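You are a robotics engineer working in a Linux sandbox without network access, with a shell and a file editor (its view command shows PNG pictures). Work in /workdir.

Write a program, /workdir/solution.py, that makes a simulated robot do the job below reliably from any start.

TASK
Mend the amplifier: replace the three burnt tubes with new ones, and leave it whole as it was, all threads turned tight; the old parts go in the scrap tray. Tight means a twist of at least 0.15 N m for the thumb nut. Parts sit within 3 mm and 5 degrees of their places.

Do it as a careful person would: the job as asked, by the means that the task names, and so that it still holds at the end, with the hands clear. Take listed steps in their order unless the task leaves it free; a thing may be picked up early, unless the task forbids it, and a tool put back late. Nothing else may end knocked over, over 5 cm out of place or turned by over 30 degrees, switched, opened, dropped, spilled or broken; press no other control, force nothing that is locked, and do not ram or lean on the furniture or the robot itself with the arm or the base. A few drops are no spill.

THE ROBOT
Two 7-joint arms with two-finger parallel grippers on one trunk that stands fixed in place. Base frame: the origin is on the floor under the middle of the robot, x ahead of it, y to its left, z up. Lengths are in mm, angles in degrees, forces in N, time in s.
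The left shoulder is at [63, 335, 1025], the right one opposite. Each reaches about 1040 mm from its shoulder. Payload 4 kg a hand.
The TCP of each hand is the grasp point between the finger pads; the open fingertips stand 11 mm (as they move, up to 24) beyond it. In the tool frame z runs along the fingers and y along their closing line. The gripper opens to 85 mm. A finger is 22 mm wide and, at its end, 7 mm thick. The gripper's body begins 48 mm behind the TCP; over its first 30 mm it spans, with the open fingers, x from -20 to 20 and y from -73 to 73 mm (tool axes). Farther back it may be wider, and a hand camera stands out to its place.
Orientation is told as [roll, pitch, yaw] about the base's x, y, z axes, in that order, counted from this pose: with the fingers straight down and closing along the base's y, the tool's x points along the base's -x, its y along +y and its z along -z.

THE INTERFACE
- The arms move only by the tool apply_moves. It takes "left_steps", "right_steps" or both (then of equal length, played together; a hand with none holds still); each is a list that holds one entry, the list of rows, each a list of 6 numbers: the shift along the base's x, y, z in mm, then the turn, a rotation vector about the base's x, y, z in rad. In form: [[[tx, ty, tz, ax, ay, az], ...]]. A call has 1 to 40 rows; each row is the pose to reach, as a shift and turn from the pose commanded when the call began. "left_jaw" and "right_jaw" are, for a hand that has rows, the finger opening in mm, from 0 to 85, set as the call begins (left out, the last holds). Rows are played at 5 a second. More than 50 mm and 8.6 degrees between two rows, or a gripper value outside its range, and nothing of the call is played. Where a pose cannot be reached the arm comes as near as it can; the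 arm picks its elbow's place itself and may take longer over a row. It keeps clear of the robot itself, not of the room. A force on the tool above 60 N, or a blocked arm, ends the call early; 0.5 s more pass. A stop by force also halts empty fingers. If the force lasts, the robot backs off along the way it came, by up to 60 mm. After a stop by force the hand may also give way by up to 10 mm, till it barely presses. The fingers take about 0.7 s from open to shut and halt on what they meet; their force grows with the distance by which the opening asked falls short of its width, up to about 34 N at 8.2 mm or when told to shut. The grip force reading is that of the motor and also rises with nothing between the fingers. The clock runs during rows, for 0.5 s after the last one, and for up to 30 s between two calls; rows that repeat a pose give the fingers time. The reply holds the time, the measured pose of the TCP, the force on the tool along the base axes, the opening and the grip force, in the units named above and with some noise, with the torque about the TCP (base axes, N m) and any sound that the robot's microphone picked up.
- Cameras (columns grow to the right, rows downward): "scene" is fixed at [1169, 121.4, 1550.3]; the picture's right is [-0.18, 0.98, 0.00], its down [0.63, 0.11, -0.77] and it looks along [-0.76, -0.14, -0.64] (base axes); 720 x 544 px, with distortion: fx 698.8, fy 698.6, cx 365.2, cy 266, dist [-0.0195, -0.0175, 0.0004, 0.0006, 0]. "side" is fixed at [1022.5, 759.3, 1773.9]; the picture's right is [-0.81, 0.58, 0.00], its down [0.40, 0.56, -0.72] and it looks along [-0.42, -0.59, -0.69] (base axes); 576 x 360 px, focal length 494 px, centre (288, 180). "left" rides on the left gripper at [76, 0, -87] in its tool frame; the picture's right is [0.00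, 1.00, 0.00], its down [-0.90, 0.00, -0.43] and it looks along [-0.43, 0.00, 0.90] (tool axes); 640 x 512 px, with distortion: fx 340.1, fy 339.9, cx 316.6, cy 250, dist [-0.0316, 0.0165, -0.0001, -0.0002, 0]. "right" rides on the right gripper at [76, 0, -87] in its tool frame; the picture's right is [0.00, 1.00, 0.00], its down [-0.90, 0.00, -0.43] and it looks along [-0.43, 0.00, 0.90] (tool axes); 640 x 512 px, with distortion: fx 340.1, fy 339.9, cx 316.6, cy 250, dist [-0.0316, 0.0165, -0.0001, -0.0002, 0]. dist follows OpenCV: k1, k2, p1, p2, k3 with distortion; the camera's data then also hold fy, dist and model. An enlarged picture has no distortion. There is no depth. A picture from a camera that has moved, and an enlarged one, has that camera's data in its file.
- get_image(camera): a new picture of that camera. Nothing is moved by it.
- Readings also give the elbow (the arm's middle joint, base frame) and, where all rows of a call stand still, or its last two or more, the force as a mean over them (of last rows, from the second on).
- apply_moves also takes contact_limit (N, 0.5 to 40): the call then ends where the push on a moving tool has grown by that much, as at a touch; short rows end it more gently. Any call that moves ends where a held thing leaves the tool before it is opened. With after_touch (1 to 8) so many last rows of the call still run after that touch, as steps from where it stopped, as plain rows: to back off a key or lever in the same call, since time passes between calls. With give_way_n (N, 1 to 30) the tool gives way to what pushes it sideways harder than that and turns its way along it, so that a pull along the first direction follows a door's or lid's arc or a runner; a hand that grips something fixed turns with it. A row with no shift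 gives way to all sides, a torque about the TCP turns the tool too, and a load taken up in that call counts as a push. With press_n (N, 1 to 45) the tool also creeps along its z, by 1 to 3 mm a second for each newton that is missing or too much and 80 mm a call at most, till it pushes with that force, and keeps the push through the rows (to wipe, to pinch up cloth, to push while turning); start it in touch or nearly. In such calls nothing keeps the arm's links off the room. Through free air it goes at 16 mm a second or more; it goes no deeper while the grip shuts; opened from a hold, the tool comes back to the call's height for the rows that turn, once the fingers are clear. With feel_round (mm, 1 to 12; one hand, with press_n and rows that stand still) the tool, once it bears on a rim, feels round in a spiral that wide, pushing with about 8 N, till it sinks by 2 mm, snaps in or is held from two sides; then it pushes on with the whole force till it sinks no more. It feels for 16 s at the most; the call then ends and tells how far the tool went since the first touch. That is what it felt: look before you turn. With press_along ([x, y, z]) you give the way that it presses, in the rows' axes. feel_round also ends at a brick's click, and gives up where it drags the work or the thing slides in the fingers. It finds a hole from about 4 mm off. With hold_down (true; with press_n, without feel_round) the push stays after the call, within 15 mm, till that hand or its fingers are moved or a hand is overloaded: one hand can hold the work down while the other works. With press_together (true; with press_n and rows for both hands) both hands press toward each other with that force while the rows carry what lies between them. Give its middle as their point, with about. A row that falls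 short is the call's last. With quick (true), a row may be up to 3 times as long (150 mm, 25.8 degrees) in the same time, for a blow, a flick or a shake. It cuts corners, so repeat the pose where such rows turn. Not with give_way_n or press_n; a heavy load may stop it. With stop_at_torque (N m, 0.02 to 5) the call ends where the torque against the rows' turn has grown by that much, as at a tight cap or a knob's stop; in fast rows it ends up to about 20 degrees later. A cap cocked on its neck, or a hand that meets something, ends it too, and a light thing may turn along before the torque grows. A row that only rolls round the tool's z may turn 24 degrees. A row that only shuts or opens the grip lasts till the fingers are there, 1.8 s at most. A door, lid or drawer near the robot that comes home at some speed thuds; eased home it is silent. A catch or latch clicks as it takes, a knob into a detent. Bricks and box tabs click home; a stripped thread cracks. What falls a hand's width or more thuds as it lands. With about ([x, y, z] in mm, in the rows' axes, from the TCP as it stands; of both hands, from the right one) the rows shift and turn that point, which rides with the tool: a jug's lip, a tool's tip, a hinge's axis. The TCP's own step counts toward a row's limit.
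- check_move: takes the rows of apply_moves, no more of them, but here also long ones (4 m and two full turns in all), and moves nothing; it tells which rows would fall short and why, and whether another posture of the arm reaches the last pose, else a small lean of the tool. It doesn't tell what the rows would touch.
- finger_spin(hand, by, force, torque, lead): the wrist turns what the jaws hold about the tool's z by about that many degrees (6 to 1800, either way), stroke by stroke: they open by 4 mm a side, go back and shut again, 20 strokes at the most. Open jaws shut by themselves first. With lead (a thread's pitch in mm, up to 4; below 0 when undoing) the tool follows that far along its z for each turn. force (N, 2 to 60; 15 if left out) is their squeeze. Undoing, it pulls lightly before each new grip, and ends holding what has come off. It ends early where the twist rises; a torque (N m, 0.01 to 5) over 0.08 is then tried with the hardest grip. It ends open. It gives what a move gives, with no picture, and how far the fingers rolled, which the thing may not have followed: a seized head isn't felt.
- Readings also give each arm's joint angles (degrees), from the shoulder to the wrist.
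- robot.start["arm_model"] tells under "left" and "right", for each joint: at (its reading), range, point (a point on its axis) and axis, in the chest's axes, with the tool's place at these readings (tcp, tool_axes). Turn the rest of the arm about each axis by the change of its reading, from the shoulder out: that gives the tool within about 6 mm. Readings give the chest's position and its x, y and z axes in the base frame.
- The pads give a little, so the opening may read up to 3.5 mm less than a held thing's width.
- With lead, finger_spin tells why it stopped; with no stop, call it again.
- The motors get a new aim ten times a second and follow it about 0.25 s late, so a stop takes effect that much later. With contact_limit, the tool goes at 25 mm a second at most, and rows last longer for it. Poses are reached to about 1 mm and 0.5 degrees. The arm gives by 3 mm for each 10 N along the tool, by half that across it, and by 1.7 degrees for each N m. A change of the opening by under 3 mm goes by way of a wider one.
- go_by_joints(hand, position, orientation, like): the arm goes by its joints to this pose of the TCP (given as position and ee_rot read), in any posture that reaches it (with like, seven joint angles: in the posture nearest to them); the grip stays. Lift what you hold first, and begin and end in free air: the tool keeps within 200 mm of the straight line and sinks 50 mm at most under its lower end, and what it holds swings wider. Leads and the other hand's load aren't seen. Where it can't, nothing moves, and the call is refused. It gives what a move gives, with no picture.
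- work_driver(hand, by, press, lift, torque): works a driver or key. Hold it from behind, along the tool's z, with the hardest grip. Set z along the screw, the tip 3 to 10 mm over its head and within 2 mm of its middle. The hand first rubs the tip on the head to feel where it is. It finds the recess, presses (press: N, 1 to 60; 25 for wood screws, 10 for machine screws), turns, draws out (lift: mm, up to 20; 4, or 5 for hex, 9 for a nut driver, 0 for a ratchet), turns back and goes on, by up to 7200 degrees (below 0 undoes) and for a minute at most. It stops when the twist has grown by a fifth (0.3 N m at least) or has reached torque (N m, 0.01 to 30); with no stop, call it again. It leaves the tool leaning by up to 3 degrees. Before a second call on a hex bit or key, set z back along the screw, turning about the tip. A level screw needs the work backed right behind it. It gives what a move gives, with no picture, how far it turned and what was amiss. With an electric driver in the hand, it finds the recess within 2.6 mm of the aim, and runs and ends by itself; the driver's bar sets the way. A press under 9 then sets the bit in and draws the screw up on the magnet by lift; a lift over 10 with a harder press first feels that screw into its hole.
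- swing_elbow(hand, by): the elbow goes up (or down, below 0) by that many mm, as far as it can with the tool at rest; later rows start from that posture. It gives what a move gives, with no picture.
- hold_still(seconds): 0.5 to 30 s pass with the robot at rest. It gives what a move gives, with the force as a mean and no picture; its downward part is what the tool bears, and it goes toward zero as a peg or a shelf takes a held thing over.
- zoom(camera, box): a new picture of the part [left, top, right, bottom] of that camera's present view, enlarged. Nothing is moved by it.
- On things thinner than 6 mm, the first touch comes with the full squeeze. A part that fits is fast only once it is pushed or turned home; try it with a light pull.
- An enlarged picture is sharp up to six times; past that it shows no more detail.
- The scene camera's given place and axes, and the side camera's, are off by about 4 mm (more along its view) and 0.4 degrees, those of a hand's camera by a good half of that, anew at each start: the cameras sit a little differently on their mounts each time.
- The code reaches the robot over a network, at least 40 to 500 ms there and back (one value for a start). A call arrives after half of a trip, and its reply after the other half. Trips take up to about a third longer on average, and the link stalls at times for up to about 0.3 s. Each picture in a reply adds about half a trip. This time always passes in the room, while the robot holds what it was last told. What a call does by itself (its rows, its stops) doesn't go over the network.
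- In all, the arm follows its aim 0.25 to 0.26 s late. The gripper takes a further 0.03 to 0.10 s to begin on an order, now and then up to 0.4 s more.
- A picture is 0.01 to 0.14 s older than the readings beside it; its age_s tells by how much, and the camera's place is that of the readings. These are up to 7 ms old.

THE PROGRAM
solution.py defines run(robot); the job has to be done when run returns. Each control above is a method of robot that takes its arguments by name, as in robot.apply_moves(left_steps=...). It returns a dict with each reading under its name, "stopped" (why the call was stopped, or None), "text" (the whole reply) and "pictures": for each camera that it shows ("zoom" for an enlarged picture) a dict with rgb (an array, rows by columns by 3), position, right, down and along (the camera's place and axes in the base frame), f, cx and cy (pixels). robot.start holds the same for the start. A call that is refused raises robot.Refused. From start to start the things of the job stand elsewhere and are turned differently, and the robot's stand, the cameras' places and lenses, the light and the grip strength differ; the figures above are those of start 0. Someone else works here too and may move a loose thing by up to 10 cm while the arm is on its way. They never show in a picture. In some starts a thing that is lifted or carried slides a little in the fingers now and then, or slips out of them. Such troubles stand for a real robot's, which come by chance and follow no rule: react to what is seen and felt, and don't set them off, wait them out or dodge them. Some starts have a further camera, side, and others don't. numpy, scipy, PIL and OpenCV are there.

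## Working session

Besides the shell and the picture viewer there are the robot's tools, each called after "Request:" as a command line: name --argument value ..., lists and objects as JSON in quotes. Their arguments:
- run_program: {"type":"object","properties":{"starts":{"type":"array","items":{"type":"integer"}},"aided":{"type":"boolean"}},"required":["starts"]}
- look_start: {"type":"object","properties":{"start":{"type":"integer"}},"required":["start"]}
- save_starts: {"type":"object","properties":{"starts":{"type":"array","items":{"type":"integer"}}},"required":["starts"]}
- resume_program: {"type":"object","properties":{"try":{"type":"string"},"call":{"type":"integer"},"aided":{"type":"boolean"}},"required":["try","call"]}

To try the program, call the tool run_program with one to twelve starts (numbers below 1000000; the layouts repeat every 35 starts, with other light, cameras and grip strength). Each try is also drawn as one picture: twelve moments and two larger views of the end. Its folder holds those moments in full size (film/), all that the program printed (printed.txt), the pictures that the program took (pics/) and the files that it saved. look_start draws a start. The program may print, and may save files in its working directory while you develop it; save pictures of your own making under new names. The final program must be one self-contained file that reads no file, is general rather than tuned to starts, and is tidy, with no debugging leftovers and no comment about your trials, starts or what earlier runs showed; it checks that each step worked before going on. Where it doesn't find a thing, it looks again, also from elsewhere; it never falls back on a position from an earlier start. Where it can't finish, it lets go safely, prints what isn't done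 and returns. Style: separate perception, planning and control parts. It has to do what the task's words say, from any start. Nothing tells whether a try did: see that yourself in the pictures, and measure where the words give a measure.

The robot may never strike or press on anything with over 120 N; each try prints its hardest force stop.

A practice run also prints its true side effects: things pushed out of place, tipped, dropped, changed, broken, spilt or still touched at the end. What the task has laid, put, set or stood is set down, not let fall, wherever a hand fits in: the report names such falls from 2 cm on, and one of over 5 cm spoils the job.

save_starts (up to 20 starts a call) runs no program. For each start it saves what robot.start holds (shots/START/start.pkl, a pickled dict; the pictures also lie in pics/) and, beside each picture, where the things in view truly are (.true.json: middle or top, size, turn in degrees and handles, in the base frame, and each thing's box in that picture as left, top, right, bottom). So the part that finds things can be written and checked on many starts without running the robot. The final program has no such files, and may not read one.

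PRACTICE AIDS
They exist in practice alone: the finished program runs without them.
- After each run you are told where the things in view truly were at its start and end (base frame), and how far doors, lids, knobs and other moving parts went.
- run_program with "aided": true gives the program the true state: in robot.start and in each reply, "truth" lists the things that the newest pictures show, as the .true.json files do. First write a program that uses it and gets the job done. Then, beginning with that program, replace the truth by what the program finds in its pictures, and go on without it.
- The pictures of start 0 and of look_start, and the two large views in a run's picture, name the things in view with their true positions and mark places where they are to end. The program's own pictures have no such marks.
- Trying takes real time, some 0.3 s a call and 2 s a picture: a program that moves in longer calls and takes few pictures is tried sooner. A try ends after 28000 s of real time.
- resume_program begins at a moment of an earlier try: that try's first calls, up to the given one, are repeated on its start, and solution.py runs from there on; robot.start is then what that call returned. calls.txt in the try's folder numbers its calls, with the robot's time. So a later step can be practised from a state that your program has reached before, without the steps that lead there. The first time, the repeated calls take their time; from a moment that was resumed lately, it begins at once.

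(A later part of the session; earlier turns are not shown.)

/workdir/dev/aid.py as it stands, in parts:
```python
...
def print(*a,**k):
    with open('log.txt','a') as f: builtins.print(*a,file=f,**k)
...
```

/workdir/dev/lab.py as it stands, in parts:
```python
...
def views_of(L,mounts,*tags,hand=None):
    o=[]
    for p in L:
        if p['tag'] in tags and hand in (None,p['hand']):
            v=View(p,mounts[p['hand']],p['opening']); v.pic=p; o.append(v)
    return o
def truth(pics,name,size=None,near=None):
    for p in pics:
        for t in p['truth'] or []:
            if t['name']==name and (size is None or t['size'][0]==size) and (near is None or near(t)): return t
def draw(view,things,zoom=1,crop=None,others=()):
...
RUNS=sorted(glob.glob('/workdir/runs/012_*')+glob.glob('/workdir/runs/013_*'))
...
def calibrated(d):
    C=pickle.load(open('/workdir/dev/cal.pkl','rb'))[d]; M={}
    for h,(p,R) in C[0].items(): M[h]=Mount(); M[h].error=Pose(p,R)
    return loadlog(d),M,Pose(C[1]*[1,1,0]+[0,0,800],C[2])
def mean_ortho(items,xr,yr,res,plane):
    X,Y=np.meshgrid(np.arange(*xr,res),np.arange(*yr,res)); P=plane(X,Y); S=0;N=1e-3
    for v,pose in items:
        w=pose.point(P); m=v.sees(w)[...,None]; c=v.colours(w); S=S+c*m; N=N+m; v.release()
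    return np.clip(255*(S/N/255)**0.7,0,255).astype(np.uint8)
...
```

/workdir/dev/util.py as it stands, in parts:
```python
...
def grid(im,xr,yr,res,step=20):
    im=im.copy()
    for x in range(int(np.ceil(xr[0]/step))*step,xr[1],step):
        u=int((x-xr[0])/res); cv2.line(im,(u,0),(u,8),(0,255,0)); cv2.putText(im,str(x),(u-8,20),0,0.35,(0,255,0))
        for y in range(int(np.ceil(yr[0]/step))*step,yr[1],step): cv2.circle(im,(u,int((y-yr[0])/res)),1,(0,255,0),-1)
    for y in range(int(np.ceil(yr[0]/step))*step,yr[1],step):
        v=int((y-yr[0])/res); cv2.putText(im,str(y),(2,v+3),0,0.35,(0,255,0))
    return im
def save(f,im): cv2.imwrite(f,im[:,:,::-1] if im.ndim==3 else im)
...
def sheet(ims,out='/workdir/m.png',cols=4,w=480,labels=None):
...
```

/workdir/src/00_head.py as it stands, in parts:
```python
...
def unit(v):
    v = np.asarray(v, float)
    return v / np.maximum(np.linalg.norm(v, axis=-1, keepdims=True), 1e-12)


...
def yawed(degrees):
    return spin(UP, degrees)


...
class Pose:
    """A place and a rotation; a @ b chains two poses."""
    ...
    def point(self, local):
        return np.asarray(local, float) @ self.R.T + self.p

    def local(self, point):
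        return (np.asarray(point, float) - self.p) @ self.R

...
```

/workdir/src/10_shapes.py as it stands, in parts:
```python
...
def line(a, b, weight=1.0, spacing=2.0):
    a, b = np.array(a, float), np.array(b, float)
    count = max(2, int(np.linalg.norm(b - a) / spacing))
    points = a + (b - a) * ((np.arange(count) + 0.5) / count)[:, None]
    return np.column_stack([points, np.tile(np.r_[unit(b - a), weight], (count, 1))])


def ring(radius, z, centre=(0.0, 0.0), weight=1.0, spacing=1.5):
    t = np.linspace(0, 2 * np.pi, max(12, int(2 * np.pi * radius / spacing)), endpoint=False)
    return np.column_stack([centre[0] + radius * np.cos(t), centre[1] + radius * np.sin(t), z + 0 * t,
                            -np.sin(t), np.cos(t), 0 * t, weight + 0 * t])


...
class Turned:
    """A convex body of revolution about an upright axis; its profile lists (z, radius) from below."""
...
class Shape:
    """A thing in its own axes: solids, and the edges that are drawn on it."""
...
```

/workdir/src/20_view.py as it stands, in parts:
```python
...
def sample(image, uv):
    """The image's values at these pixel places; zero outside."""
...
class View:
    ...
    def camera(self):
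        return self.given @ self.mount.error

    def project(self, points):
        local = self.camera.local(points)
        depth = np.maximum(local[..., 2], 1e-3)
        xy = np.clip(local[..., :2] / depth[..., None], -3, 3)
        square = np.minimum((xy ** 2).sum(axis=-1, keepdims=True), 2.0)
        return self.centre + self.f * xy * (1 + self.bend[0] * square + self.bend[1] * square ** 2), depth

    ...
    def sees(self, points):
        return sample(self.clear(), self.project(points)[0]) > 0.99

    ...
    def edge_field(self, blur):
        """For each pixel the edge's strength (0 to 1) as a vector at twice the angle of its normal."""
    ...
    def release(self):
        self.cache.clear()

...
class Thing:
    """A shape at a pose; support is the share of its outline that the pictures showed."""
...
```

View /workdir/m.png

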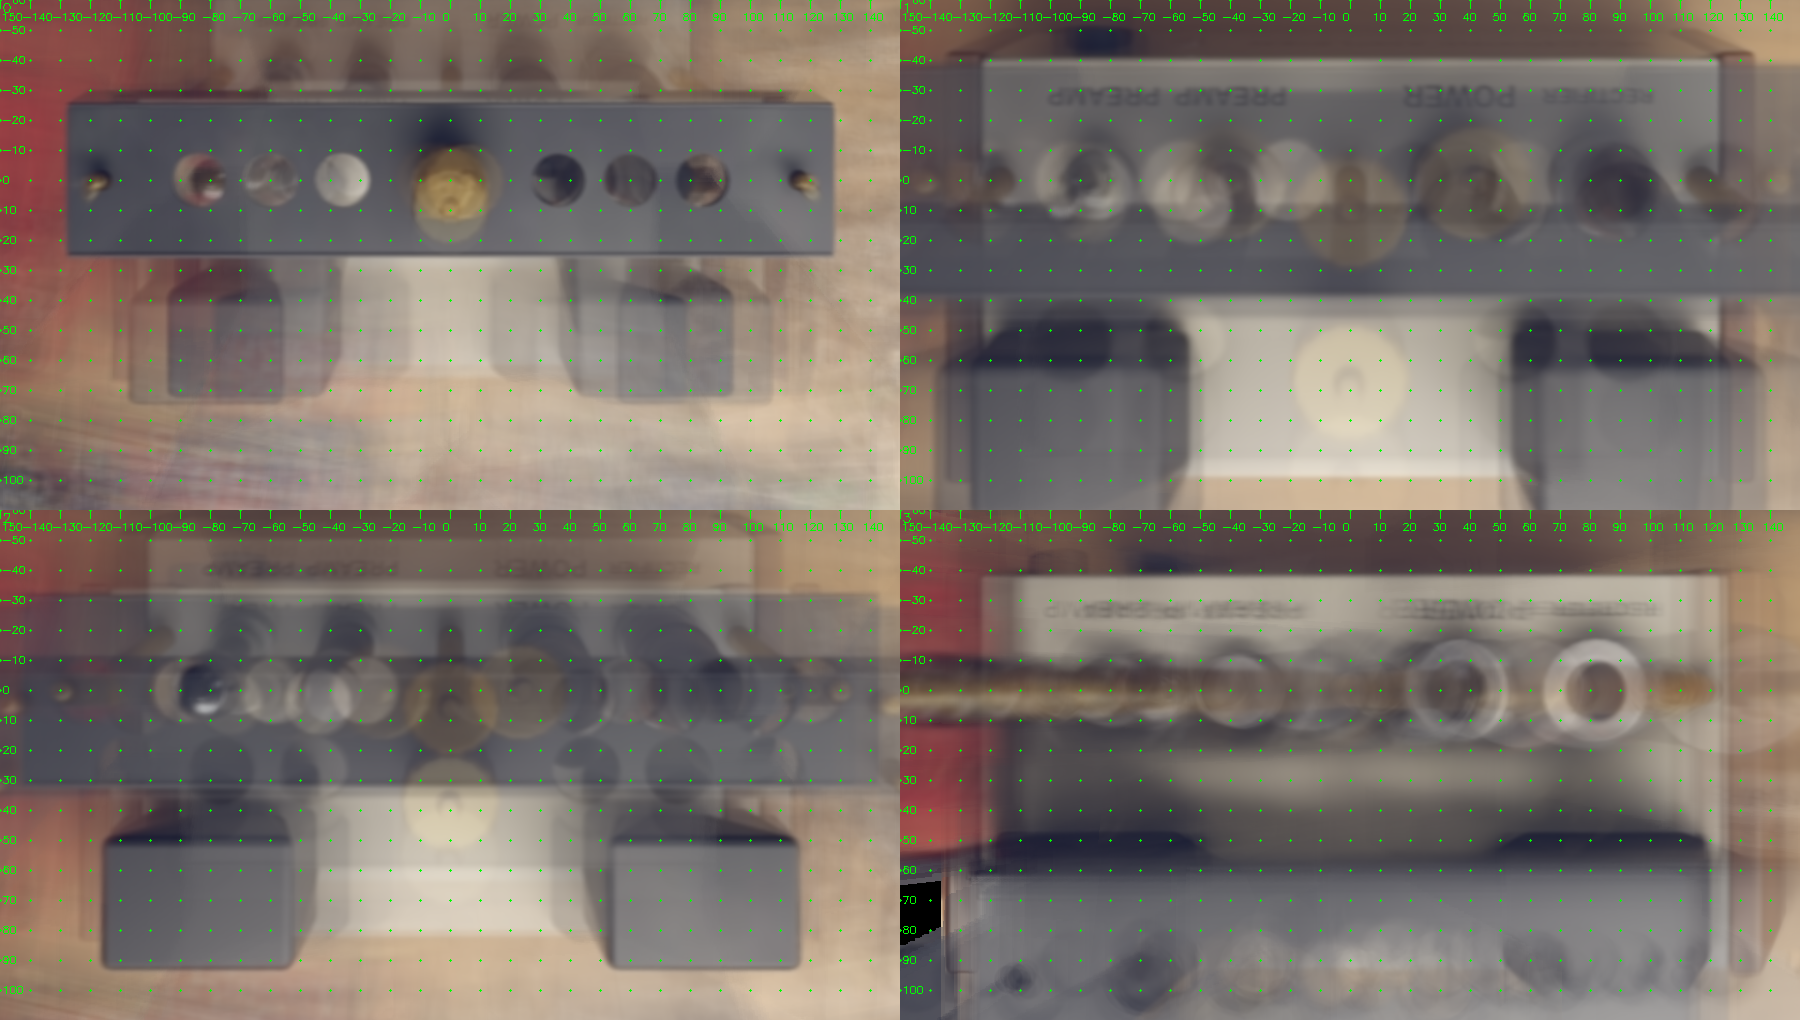

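```bash
cd /workdir && cat >> src/10_shapes.py <<'E'


class TubeKind:
    """One type of tube: its socket's place along the amplifier, and its shapes when new and burnt."""

    def __init__(self, name, socket, pins, base, mica, anode, cap, bore):
        self.name, self.socket, self.bore = name, socket, bore
        self.length, self.radius = cap[-1][0], cap[0][1]
        self.pin_length, self.pin_radius = pins
        self.glass_from = base[-1][0] if base else self.pin_length
        self.widest = max([self.radius] + [r for _, r in base])
        legs = Turned([(0, self.pin_radius), (self.pin_length, self.pin_radius)], opaque=False)
        foot = [Turned(base, weight=1.0)] if base else []
        glass = [(self.glass_from, self.radius), (cap[0][0], self.radius)]
        rims = [ring(r, z, weight=w, spacing=1.0) for (z, r), w in zip(base, (0.3, 0.7))] + [ring(cap[0][1], cap[0][0], weight=0.7, spacing=1.0)]
        inside = [Turned([(mica[0] - 0.7, mica[1]), mica]), Turned([(mica[0], anode), (cap[0][0], anode)], weight=0.6)]
        self.new = Shape(name, [legs, *foot, Turned(glass, weight=0.3, opaque=False), *inside, Turned(cap, weight=1.0)],
                         rims + [ring(mica[1], mica[0], spacing=1.0), ring(anode, mica[0], weight=0.5, spacing=1.0),
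                                 ring(cap[-2][1], cap[-2][0], spacing=1.0)])
        self.burnt = Shape(name, [legs, *foot, Turned(glass, weight=1.0), Turned(cap, weight=1.0)], rims)


RECTIFIER = TubeKind("rectifier", 82.0, (9, 9), [(9, 16), (25.5, 16)], (31, 12.3), 8.7,
                     [(64.5, 14.7), (70, 14.3), (77, 11.8), (78.5, 6)], 10)
POWER = TubeKind("power tube", 36.0, (9, 9), [(9, 15), (25, 15)], (31, 11.5), 8.1,
                 [(60.5, 13.7), (66, 13.3), (73, 11), (74.5, 6)], 10)
PREAMP = TubeKind("preamp tube", -40.0, (7, 6), [], (11, 8.9), 6.3,
                  [(38.5, 10.6), (44, 10.3), (50.5, 8), (52.5, 4)], 7)
KINDS = (RECTIFIER, POWER, PREAMP)
E
cat >> dev/lab.py <<'E'
KIND={32:RECTIFIER,30:POWER,21:PREAMP}
def rz_map(items,rs,zs,blur=0.15,shape=None,arc=80):
    S=0;N=1e-6
    for v,pose in items:
        eye=pose.local(v.camera.p); t=np.arctan2(eye[1],eye[0])+np.radians(np.linspace(-arc,arc,25))
        R,Z,T=np.meshgrid(rs,zs,t); P=pose.point(np.stack([R*np.cos(T),R*np.sin(T),Z],-1)); tan=np.stack([-np.sin(T),np.cos(T),0*T],-1)@pose.R.T
        uv,dep=v.project(P); n=unit(v.project(P+0.1*tan)[0]-uv)[...,::-1]*[-1,1]
        f=sample(v.edge_field(blur*v.f[0]/np.median(dep)),uv); d=np.stack([n[...,0]**2-n[...,1]**2,2*n[...,0]*n[...,1]],-1)
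        sz=np.linalg.norm(f,axis=-1)+1e-9; q=np.clip((f*d).sum(-1)/sz,0,1)**3*sz/(sz+0.05); m=v.sees(P)
        S=S+(q*m).sum(-1); N=N+m.sum(-1); v.release()
    return S/N
def rz_show(S,rs,zs,k=5,gain=None):
    im=cv2.applyColorMap(np.clip(S*255/(gain or S.max()),0,255).astype(np.uint8),cv2.COLORMAP_INFERNO)[::-1,:,::-1]
    im=cv2.resize(np.ascontiguousarray(im),None,fx=k,fy=k,interpolation=cv2.INTER_CUBIC)
    for r in range(int(np.ceil(rs[0])),int(rs[-1])+1):
        if r%5==0: u=int((r-rs[0])/(rs[1]-rs[0])*k+k/2); cv2.line(im,(u,0),(u,im.shape[0]),(0,110,110)); cv2.putText(im,str(r),(u,25),0,0.4,(0,255,0))
    for z in range(int(np.ceil(zs[0])),int(zs[-1])+1):
        if z%5==0: u=int((zs[-1]-z)/(zs[1]-zs[0])*k+k/2); cv2.line(im,(0,u),(im.shape[1],u),(0,110,110)); cv2.putText(im,str(z),(2,u),0,0.4,(0,255,0))
    return im
def peaks(S,rs,zs,n=10):
    m=(S==ndimage.maximum_filter(S,7)); i,j=np.nonzero(m); o=np.argsort(-S[i,j])[:n]
    return [(round(float(zs[i[k]]),2),round(float(rs[j[k]]),2),round(float(S[i[k],j[k]]),2)) for k in o]
def standing(L,size):
    t=truth(L,'tube',size,lambda t:t['centre'][2]<870)
    if t is None or t['tilt']>3: return None
    return Pose([t['centre'][0],t['centre'][1],800 if t['foot_top_z'][0]<807 else 814])
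E
cat > /tmp/a.py <<'E'
exec(open('/workdir/dev/lab.py').read())
I={k:[] for k in KIND}; ims=[]
for d in RUNS:
    L,M,A=calibrated(d)
    for size,K in KIND.items():
        P=standing(L,size)
        if P is None: continue
        T=Thing(K.new,P)
        V=[v for v in views_of(L,M,'tube','pre','scanz',hand='left') if v.sees(T.middle)]
        V=[v for v in V if v.pic['tag']!='pre' or np.hypot(*(v.tool.p-P.p)[:2])<10]
        if len(V)<2: continue
        g=fit(T,V,(5,5,0,0,0,0),(3,2,1.5,1,0.7,0.7))
        print(d[-8:],size,len(V),g.pose.p-P.p,round(g.support,2))
        I[size]+=[(v,g.pose) for v in V]
        if len(ims)<24: ims+=[draw(v,[g],2,1.3) for v in V[-2:]]
        for v in V: v.release()
sheet(ims,cols=8,w=240)
rs,zs=np.arange(3,20,0.25),np.arange(-2,82,0.25);o=[]
for size in KIND:
    S=rz_map(I[size],rs,zs); print(size,peaks(S,rs,zs)); o.append(rz_show(S,rs,zs,3))
save('m2.png',np.hstack(o))
E
python /tmp/a.py
```

```text
Traceback (most recent call last):
  File "/tmp/a.py", line 9, in <module>
    V=[v for v in views_of(L,M,'tube','pre','scanz',hand='left') if v.sees(T.middle)]
                                                                    ~~~~~~^^^^^^^^^^
  File "/workdir/src/20_view.py", line 65, in sees
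    return sample(self.clear(), self.project(points)[0]) > 0.99
           ~~~~~~^^^^^^^^^^^^^^^^^^^^^^^^^^^^^^^^^^^^^^^
  File "/workdir/src/20_view.py", line 17, in sample
    return values.reshape(-1, *image.shape[2:])[:len(flat)].reshape(*np.shape(uv)[:-1], *image.shape[2:])
           ~~~~~~~~~~~~~~~~~~~~~~~~~~~~~~~~~~~~~~~~~~~~~~~~~~~~~~~~^^^^^^^^^^^^^^^^^^^^^^^^^^^^^^^^^^^^^^
TypeError: reshape() takes exactly 1 argument (0 given)
```

View /workdir/m.png

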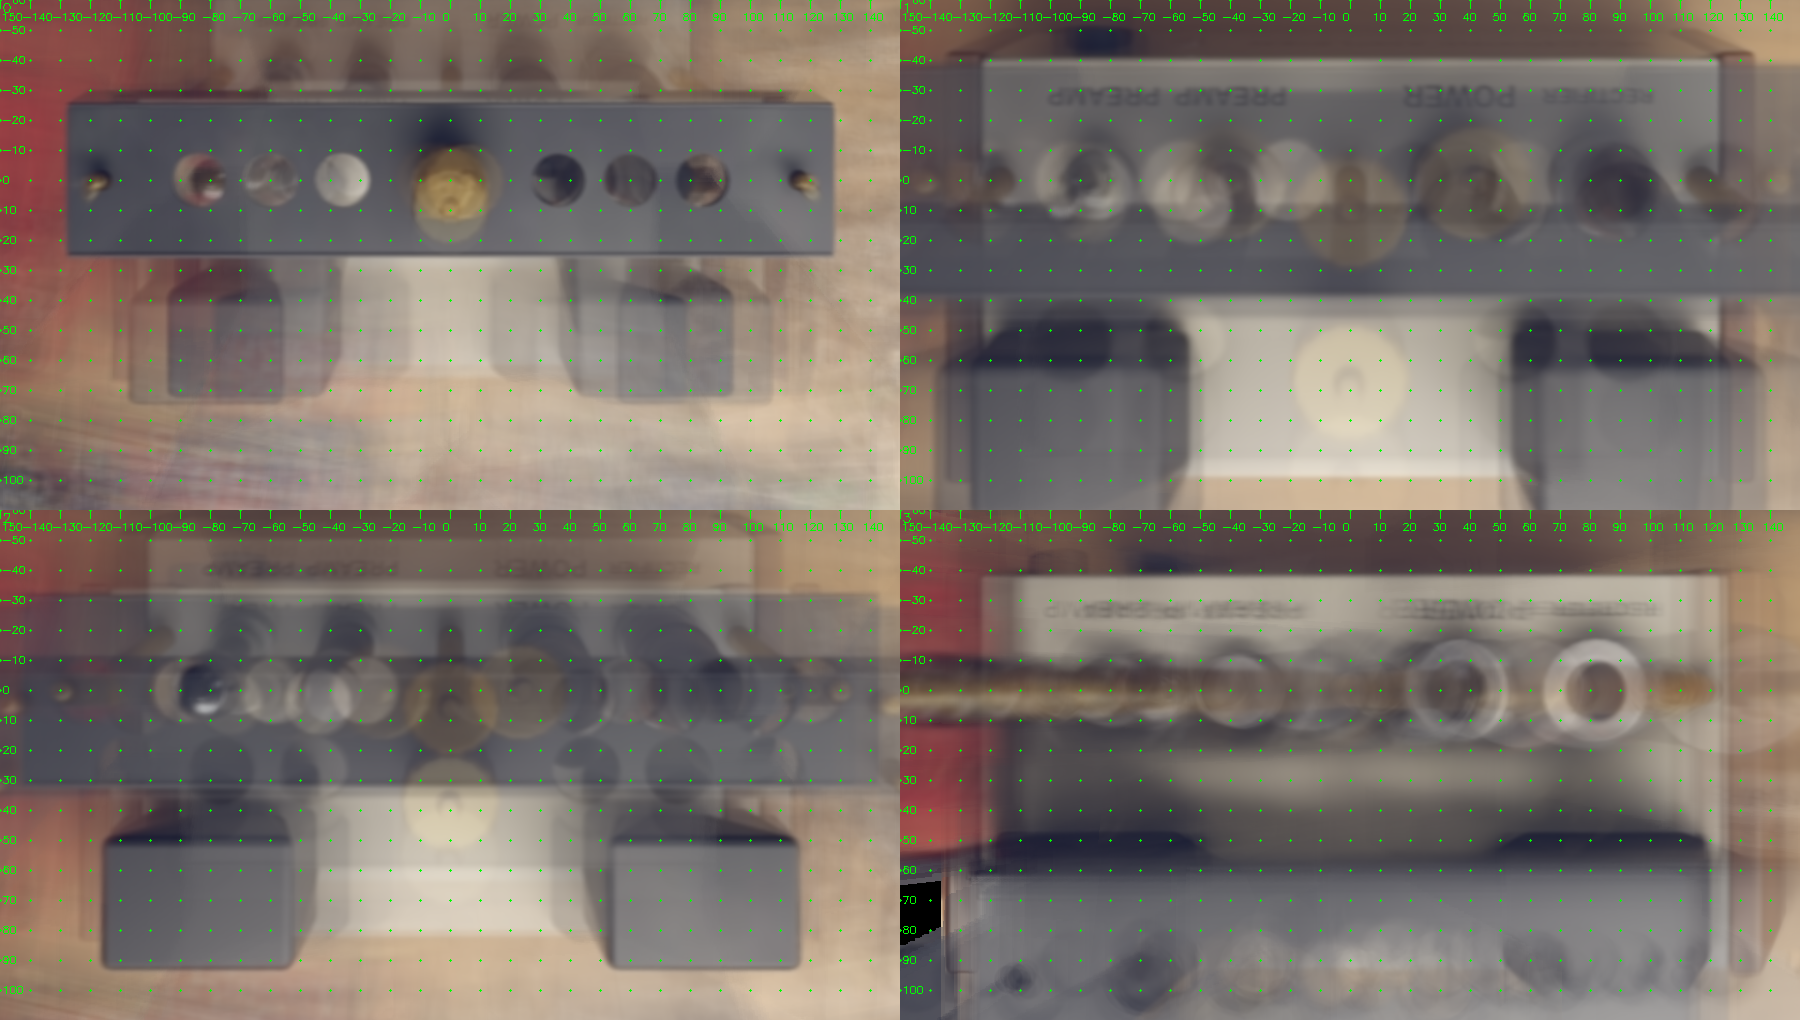

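View /workdir/m2.png

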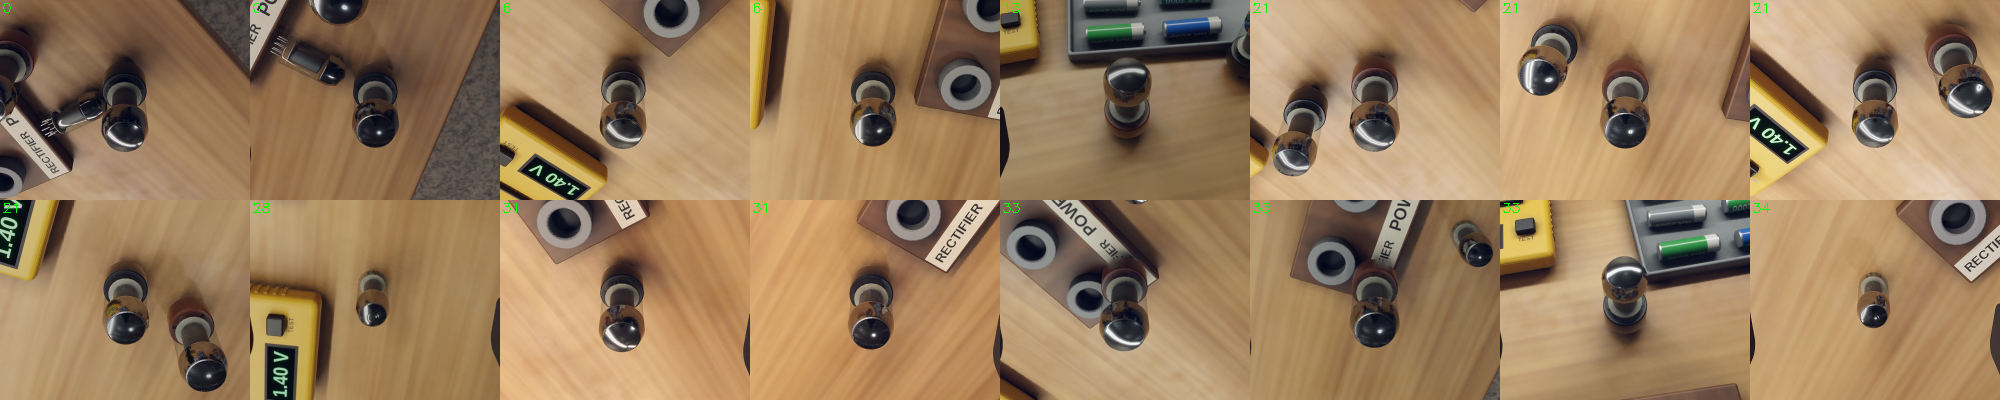

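```bash
cd /workdir && sed -i 's/\.reshape(\*np.shape(uv)\[:-1\], \*image.shape\[2:\])/.reshape(np.shape(uv)[:-1] + image.shape[2:])/' src/20_view.py && python /tmp/a.py && python -c "
import cv2,numpy as np
a=cv2.imread('m.png');b=cv2.imread('m2.png');H=max(a.shape[0],b.shape[0])
a=cv2.resize(a,None,fx=0.7,fy=0.7,interpolation=cv2.INTER_AREA)
cv2.imwrite('m.png',np.hstack([np.pad(i,((0,H-i.shape[0]),(0,0),(0,0))) for i in (a,b)]))"
```

```text
2_start0 32 6 [0.6  0.34 0.  ] 0.45
2_start0 30 6 [ 0.8  -0.09  0.  ] 0.47
_start11 30 4 [0.43 0.28 0.  ] 0.4
_start11 21 5 [0.41 0.77 0.  ] 0.36
_start13 32 4 [ 0.29 -0.23  0.  ] 0.45
2_start2 32 6 [0.39 0.21 0.  ] 0.41
2_start2 30 4 [ 0.65 -0.33  0.  ] 0.4
2_start2 21 4 [ 0.29 -0.53  0.  ] 0.41
_start21 32 8 [ 0.78 -1.01  0.  ] 0.46
_start21 30 8 [ 0.86 -1.06  0.  ] 0.44
_start21 21 5 [ 0.2  -1.18  0.  ] 0.46
_start28 21 5 [-0.36 -0.06  0.  ] 0.37
_start31 30 7 [0.58 0.42 0.  ] 0.42
_start31 21 5 [1.03 0.27 0.  ] 0.45
_start33 32 6 [ 0.46 -0.32  0.  ] 0.43
_start33 30 3 [ 0.46 -0.47  0.  ] 0.47
_start33 21 7 [-0.03 -0.64  0.  ] 0.43
_start34 21 5 [ 0.44 -0.12  0.  ] 0.44
2_start5 32 4 [ 0.35 -0.04  0.  ] 0.4
2_start5 30 6 [0.   0.05 0.  ] 0.4
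2_start6 32 5 [-0.46  0.95  0.  ] 0.42
2_start6 30 6 [-0.43  0.94  0.  ] 0.39
2_start8 30 3 [-0.28 -0.49  0.  ] 0.53
2_start8 21 3 [-0.42 -0.36  0.  ] 0.37
3_start1 32 7 [ 0.3  -0.65  0.  ] 0.42
3_start1 30 6 [ 0.67 -0.11  0.  ] 0.45
3_start1 21 8 [ 0.32 -0.53  0.  ] 0.46
_start17 32 9 [ 0.34 -0.33  0.  ] 0.44
_start17 30 6 [ 0.15 -0.47  0.  ] 0.44
_start17 21 5 [ 0.05 -0.63  0.  ] 0.5
_start22 32 6 [ 0.22 -0.66  0.  ] 0.41
_start22 30 5 [ 0.3  -0.79  0.  ] 0.39
_start22 21 7 [ 0.17 -0.7   0.  ] 0.41
_start25 32 7 [0.56 0.43 0.  ] 0.41
_start25 30 5 [0.45 0.1  0.  ] 0.39
_start25 21 8 [ 0.43 -0.08  0.  ] 0.35
_start26 32 7 [-0.44  1.63  0.  ] 0.49
_start26 30 7 [0.32 0.98 0.  ] 0.48
_start26 21 9 [-0.2  1.2  0. ] 0.43
_start29 32 6 [0.42 0.52 0.  ] 0.47
_start29 30 3 [0.47 0.34 0.  ] 0.37
_start29 21 3 [0.42 0.4  0.  ] 0.47
3_start4 32 7 [-0.63 -0.05  0.  ] 0.35
3_start4 30 6 [-0.43 -0.1   0.  ] 0.44
3_start4 21 5 [-0.21 -0.39  0.  ] 0.31
3_start7 32 7 [ 0.75 -0.58  0.  ] 0.42
3_start7 30 2 [ 0.91 -0.43  0.  ] 0.47
3_start7 21 3 [ 0.55 -0.49  0.  ] 0.44
32 [(31.5, 12.25, 0.65), (32.25, 8.25, 0.5), (74.5, 11.5, 0.44), (61.75, 14.25, 0.42), (27.0, 16.0, 0.41), (27.75, 14.25, 0.35), (11.0, 15.75, 0.29), (61.0, 3.25, 0.14), (81.75, 3.0, 0.09), (80.5, 3.0, 0.09)]
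30 [(31.5, 11.5, 0.64), (27.0, 15.0, 0.49), (32.25, 7.75, 0.47), (70.5, 10.75, 0.43), (58.0, 13.5, 0.42), (10.75, 14.75, 0.31), (58.5, 3.25, 0.16), (50.0, 4.25, 0.09), (43.0, 8.0, 0.09), (48.75, 3.0, 0.09)]
21 [(13.0, 6.0, 0.46), (36.25, 10.25, 0.39), (49.0, 8.25, 0.38), (11.75, 8.75, 0.36), (8.0, 10.25, 0.28), (-0.5, 6.5, 0.21), (22.0, 10.5, 0.14), (55.25, 3.0, 0.11), (28.0, 3.0, 0.1), (38.0, 6.75, 0.1)]
```

View /workdir/m.png

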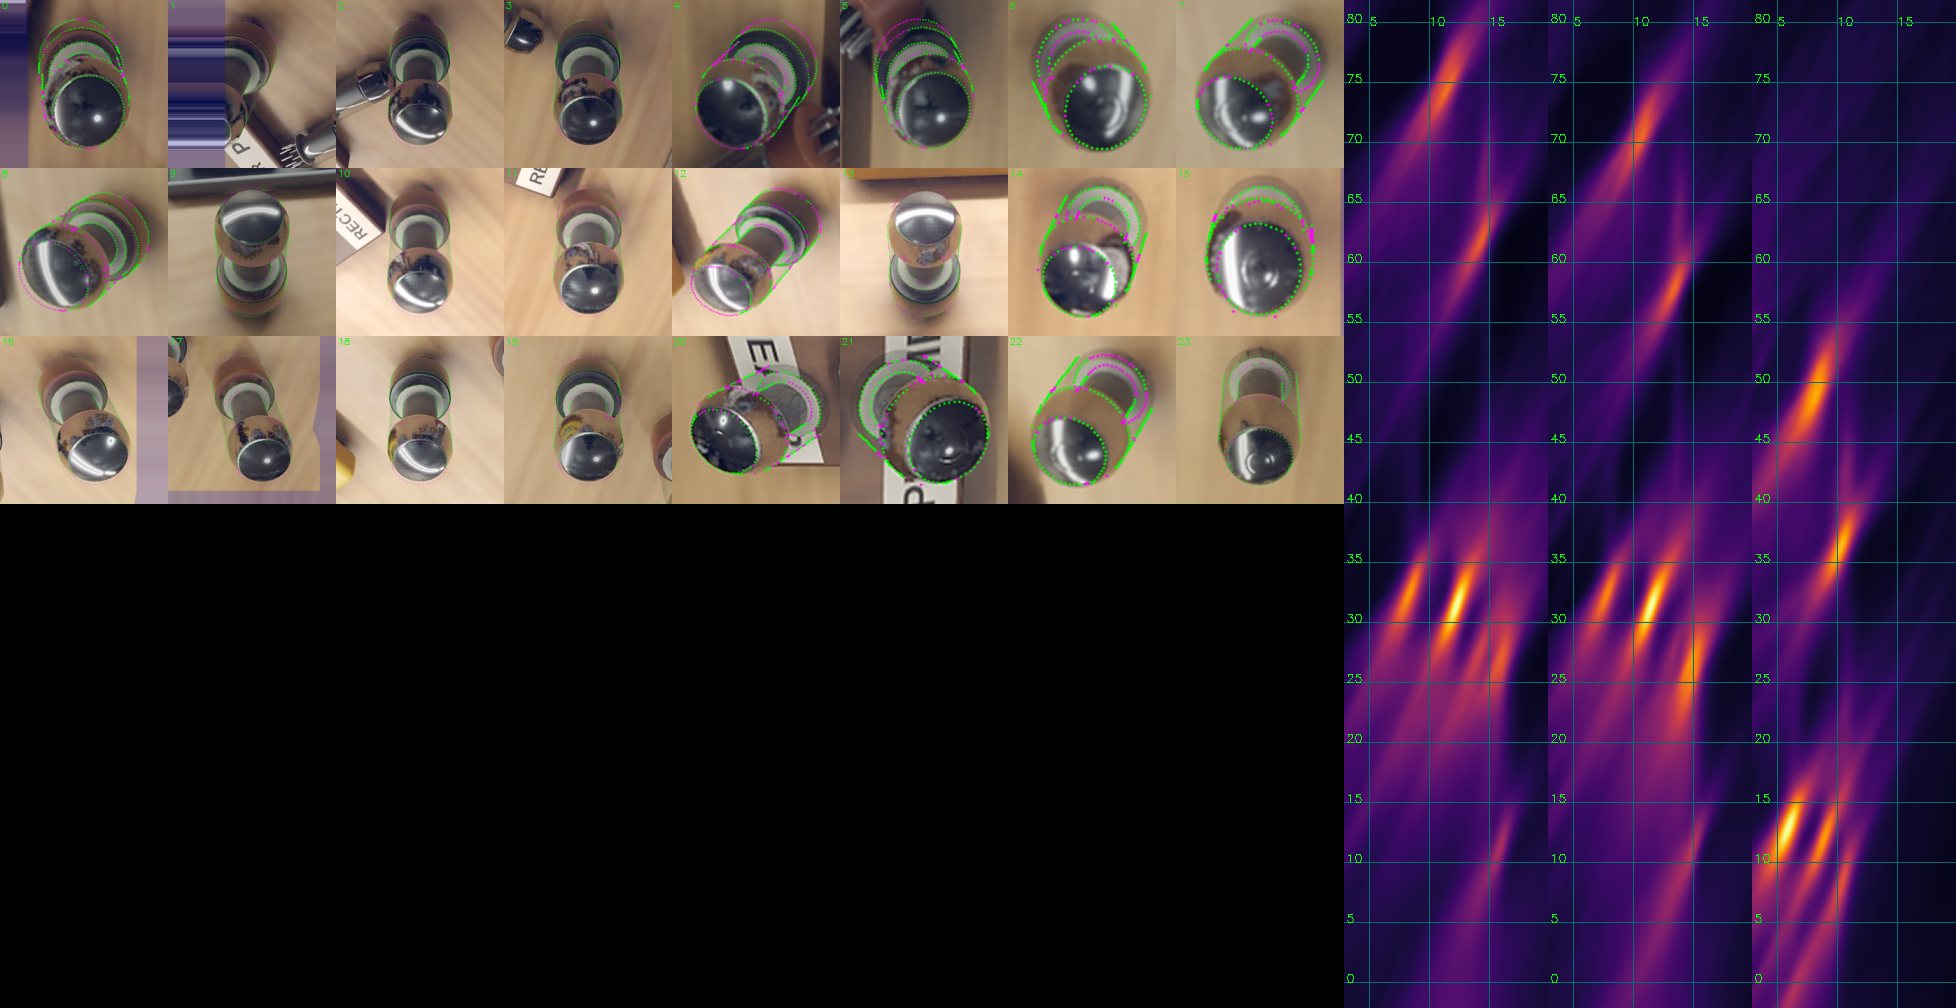

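```bash
cd /workdir && python - <<'E'
import re
s=open('src/10_shapes.py').read()
i=s.index('RECTIFIER = TubeKind'); j=s.index('KINDS =')
s=s[:i]+'''RECTIFIER = TubeKind("rectifier", 82.0, (9, 9), [(10.5, 15.9), (27, 16)], (31.6, 12.25), 8.2,
                     [(62, 14.3), (70, 14.2), (74.6, 11.5), (78.3, 3)], 10)
POWER = TubeKind("power tube", 36.0, (9, 9), [(10.5, 14.9), (27, 15)], (31.6, 11.5), 7.7,
                 [(58, 13.5), (66, 13.3), (70.6, 10.8), (74.3, 3)], 10)
PREAMP = TubeKind("preamp tube", -40.0, (7.5, 6), [], (12, 8.8), 5.8,
                  [(36.5, 10.4), (45, 10.3), (49, 8.25), (52.3, 2)], 7)
'''+s[j:]
open('src/10_shapes.py','w').write(s)
E
cat > /tmp/a.py <<'E'
exec(open('/workdir/dev/lab.py').read())
S={82:[],36:[],-40:[]};N=[];H=[];T=[];P=[];A2=[]
for d in RUNS:
    L,M,A=calibrated(d)
    for u in S:
        S[u]+=[(v,A@Pose([0,u,0])) for v in views_of(L,M,'sockets')+views_of(L,M,'burnt')[{82:1,36:2,-40:3}[u]:]+views_of(L,M,'hover')[:{82:1,36:0,-40:0}[u]]+views_of(L,M,'done')[:{82:1,36:0,-40:2}[u]]]
    N+=[(v,A@Pose([0,0,144])) for v in views_of(L,M,'nut')+views_of(L,M,'guard')[::4]]
    t=truth(L,'tube holder'); H+=[(v,Pose(np.r_[t['centre'][:2],800],yawed(t['yaw']+90))) for v in views_of(L,M,'scan')[2:]]
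    t=truth(L,'scrap tray'); T+=[(v,Pose(np.r_[t['centre'][:2],800],yawed(t['yaw']+90))) for v in views_of(L,M,'over','tray','nutdown')]
print(t,truth(L,'tube holder'))
rs,zs=np.arange(3,22,0.25),np.arange(45,70,0.25);o=[]
for u in S:
    m=rz_map(S[u],rs,zs,arc=175); print(u,peaks(m,rs,zs,6)); o.append(rz_show(m,rs,zs,4))
zs=zs-50; m=rz_map(N,rs-2,zs,arc=175); print('nut',peaks(m,rs-2,zs,6)); o.append(rz_show(m,rs-2,zs,4))
lev=lambda z:(lambda X,Y:np.stack([Y,X,z+0*X],-1))
xr,yr=(-100,100),(-50,50)
ims=[grid(mean_ortho(H,xr,yr,1/3,lev(z)),xr,yr,1/3,10) for z in (14,26)]
ims2=[grid(mean_ortho(T,xr,(-90,90),1/3,lev(z)),xr,(-90,90),1/3,10) for z in (30,)]
top=np.hstack(o); bot=np.hstack([np.pad(np.vstack(ims),((0,0),(0,0),(0,0))),np.pad(ims2[0],((0,60),(0,0),(0,0)))])
W=max(top.shape[1],bot.shape[1]); save('m.png',np.vstack([np.pad(i,((0,0),(0,W-i.shape[1]),(0,0))) for i in (top,bot)]))
E
python /tmp/a.py
```

```text
{'name': 'scrap tray', 'centre': [612.0, -358.0, 815.0], 'size': [170.0, 150.0, 30.0], 'yaw': -81.0, 'tilt': 0, 'foot_top_z': [800.0, 830.0]} {'name': 'tube holder', 'centre': [657.0, 157.0, 813.0], 'size': [170.0, 75.0, 26.0], 'yaw': -90.0, 'tilt': 0, 'foot_top_z': [800.0, 826.0]}
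82 [(62.25, 9.75, 0.44), (63.25, 17.0, 0.4), (51.25, 20.0, 0.18), (45.0, 15.0, 0.17), (47.25, 3.0, 0.06), (50.25, 3.5, 0.05)]
36 [(63.25, 17.0, 0.53), (62.5, 9.75, 0.5), (68.25, 13.5, 0.24), (56.75, 12.5, 0.19), (48.0, 15.75, 0.19), (52.5, 14.0, 0.18)]
-40 [(58.75, 12.25, 0.24), (55.0, 18.25, 0.18), (66.0, 6.25, 0.13), (59.0, 7.0, 0.13), (47.75, 16.5, 0.13), (52.5, 6.5, 0.12)]
nut [(13.0, 11.75, 0.49), (13.5, 3.25, 0.28), (16.0, 1.75, 0.19), (-2.75, 9.25, 0.12), (-0.25, 9.25, 0.12), (2.5, 6.5, 0.12)]
```

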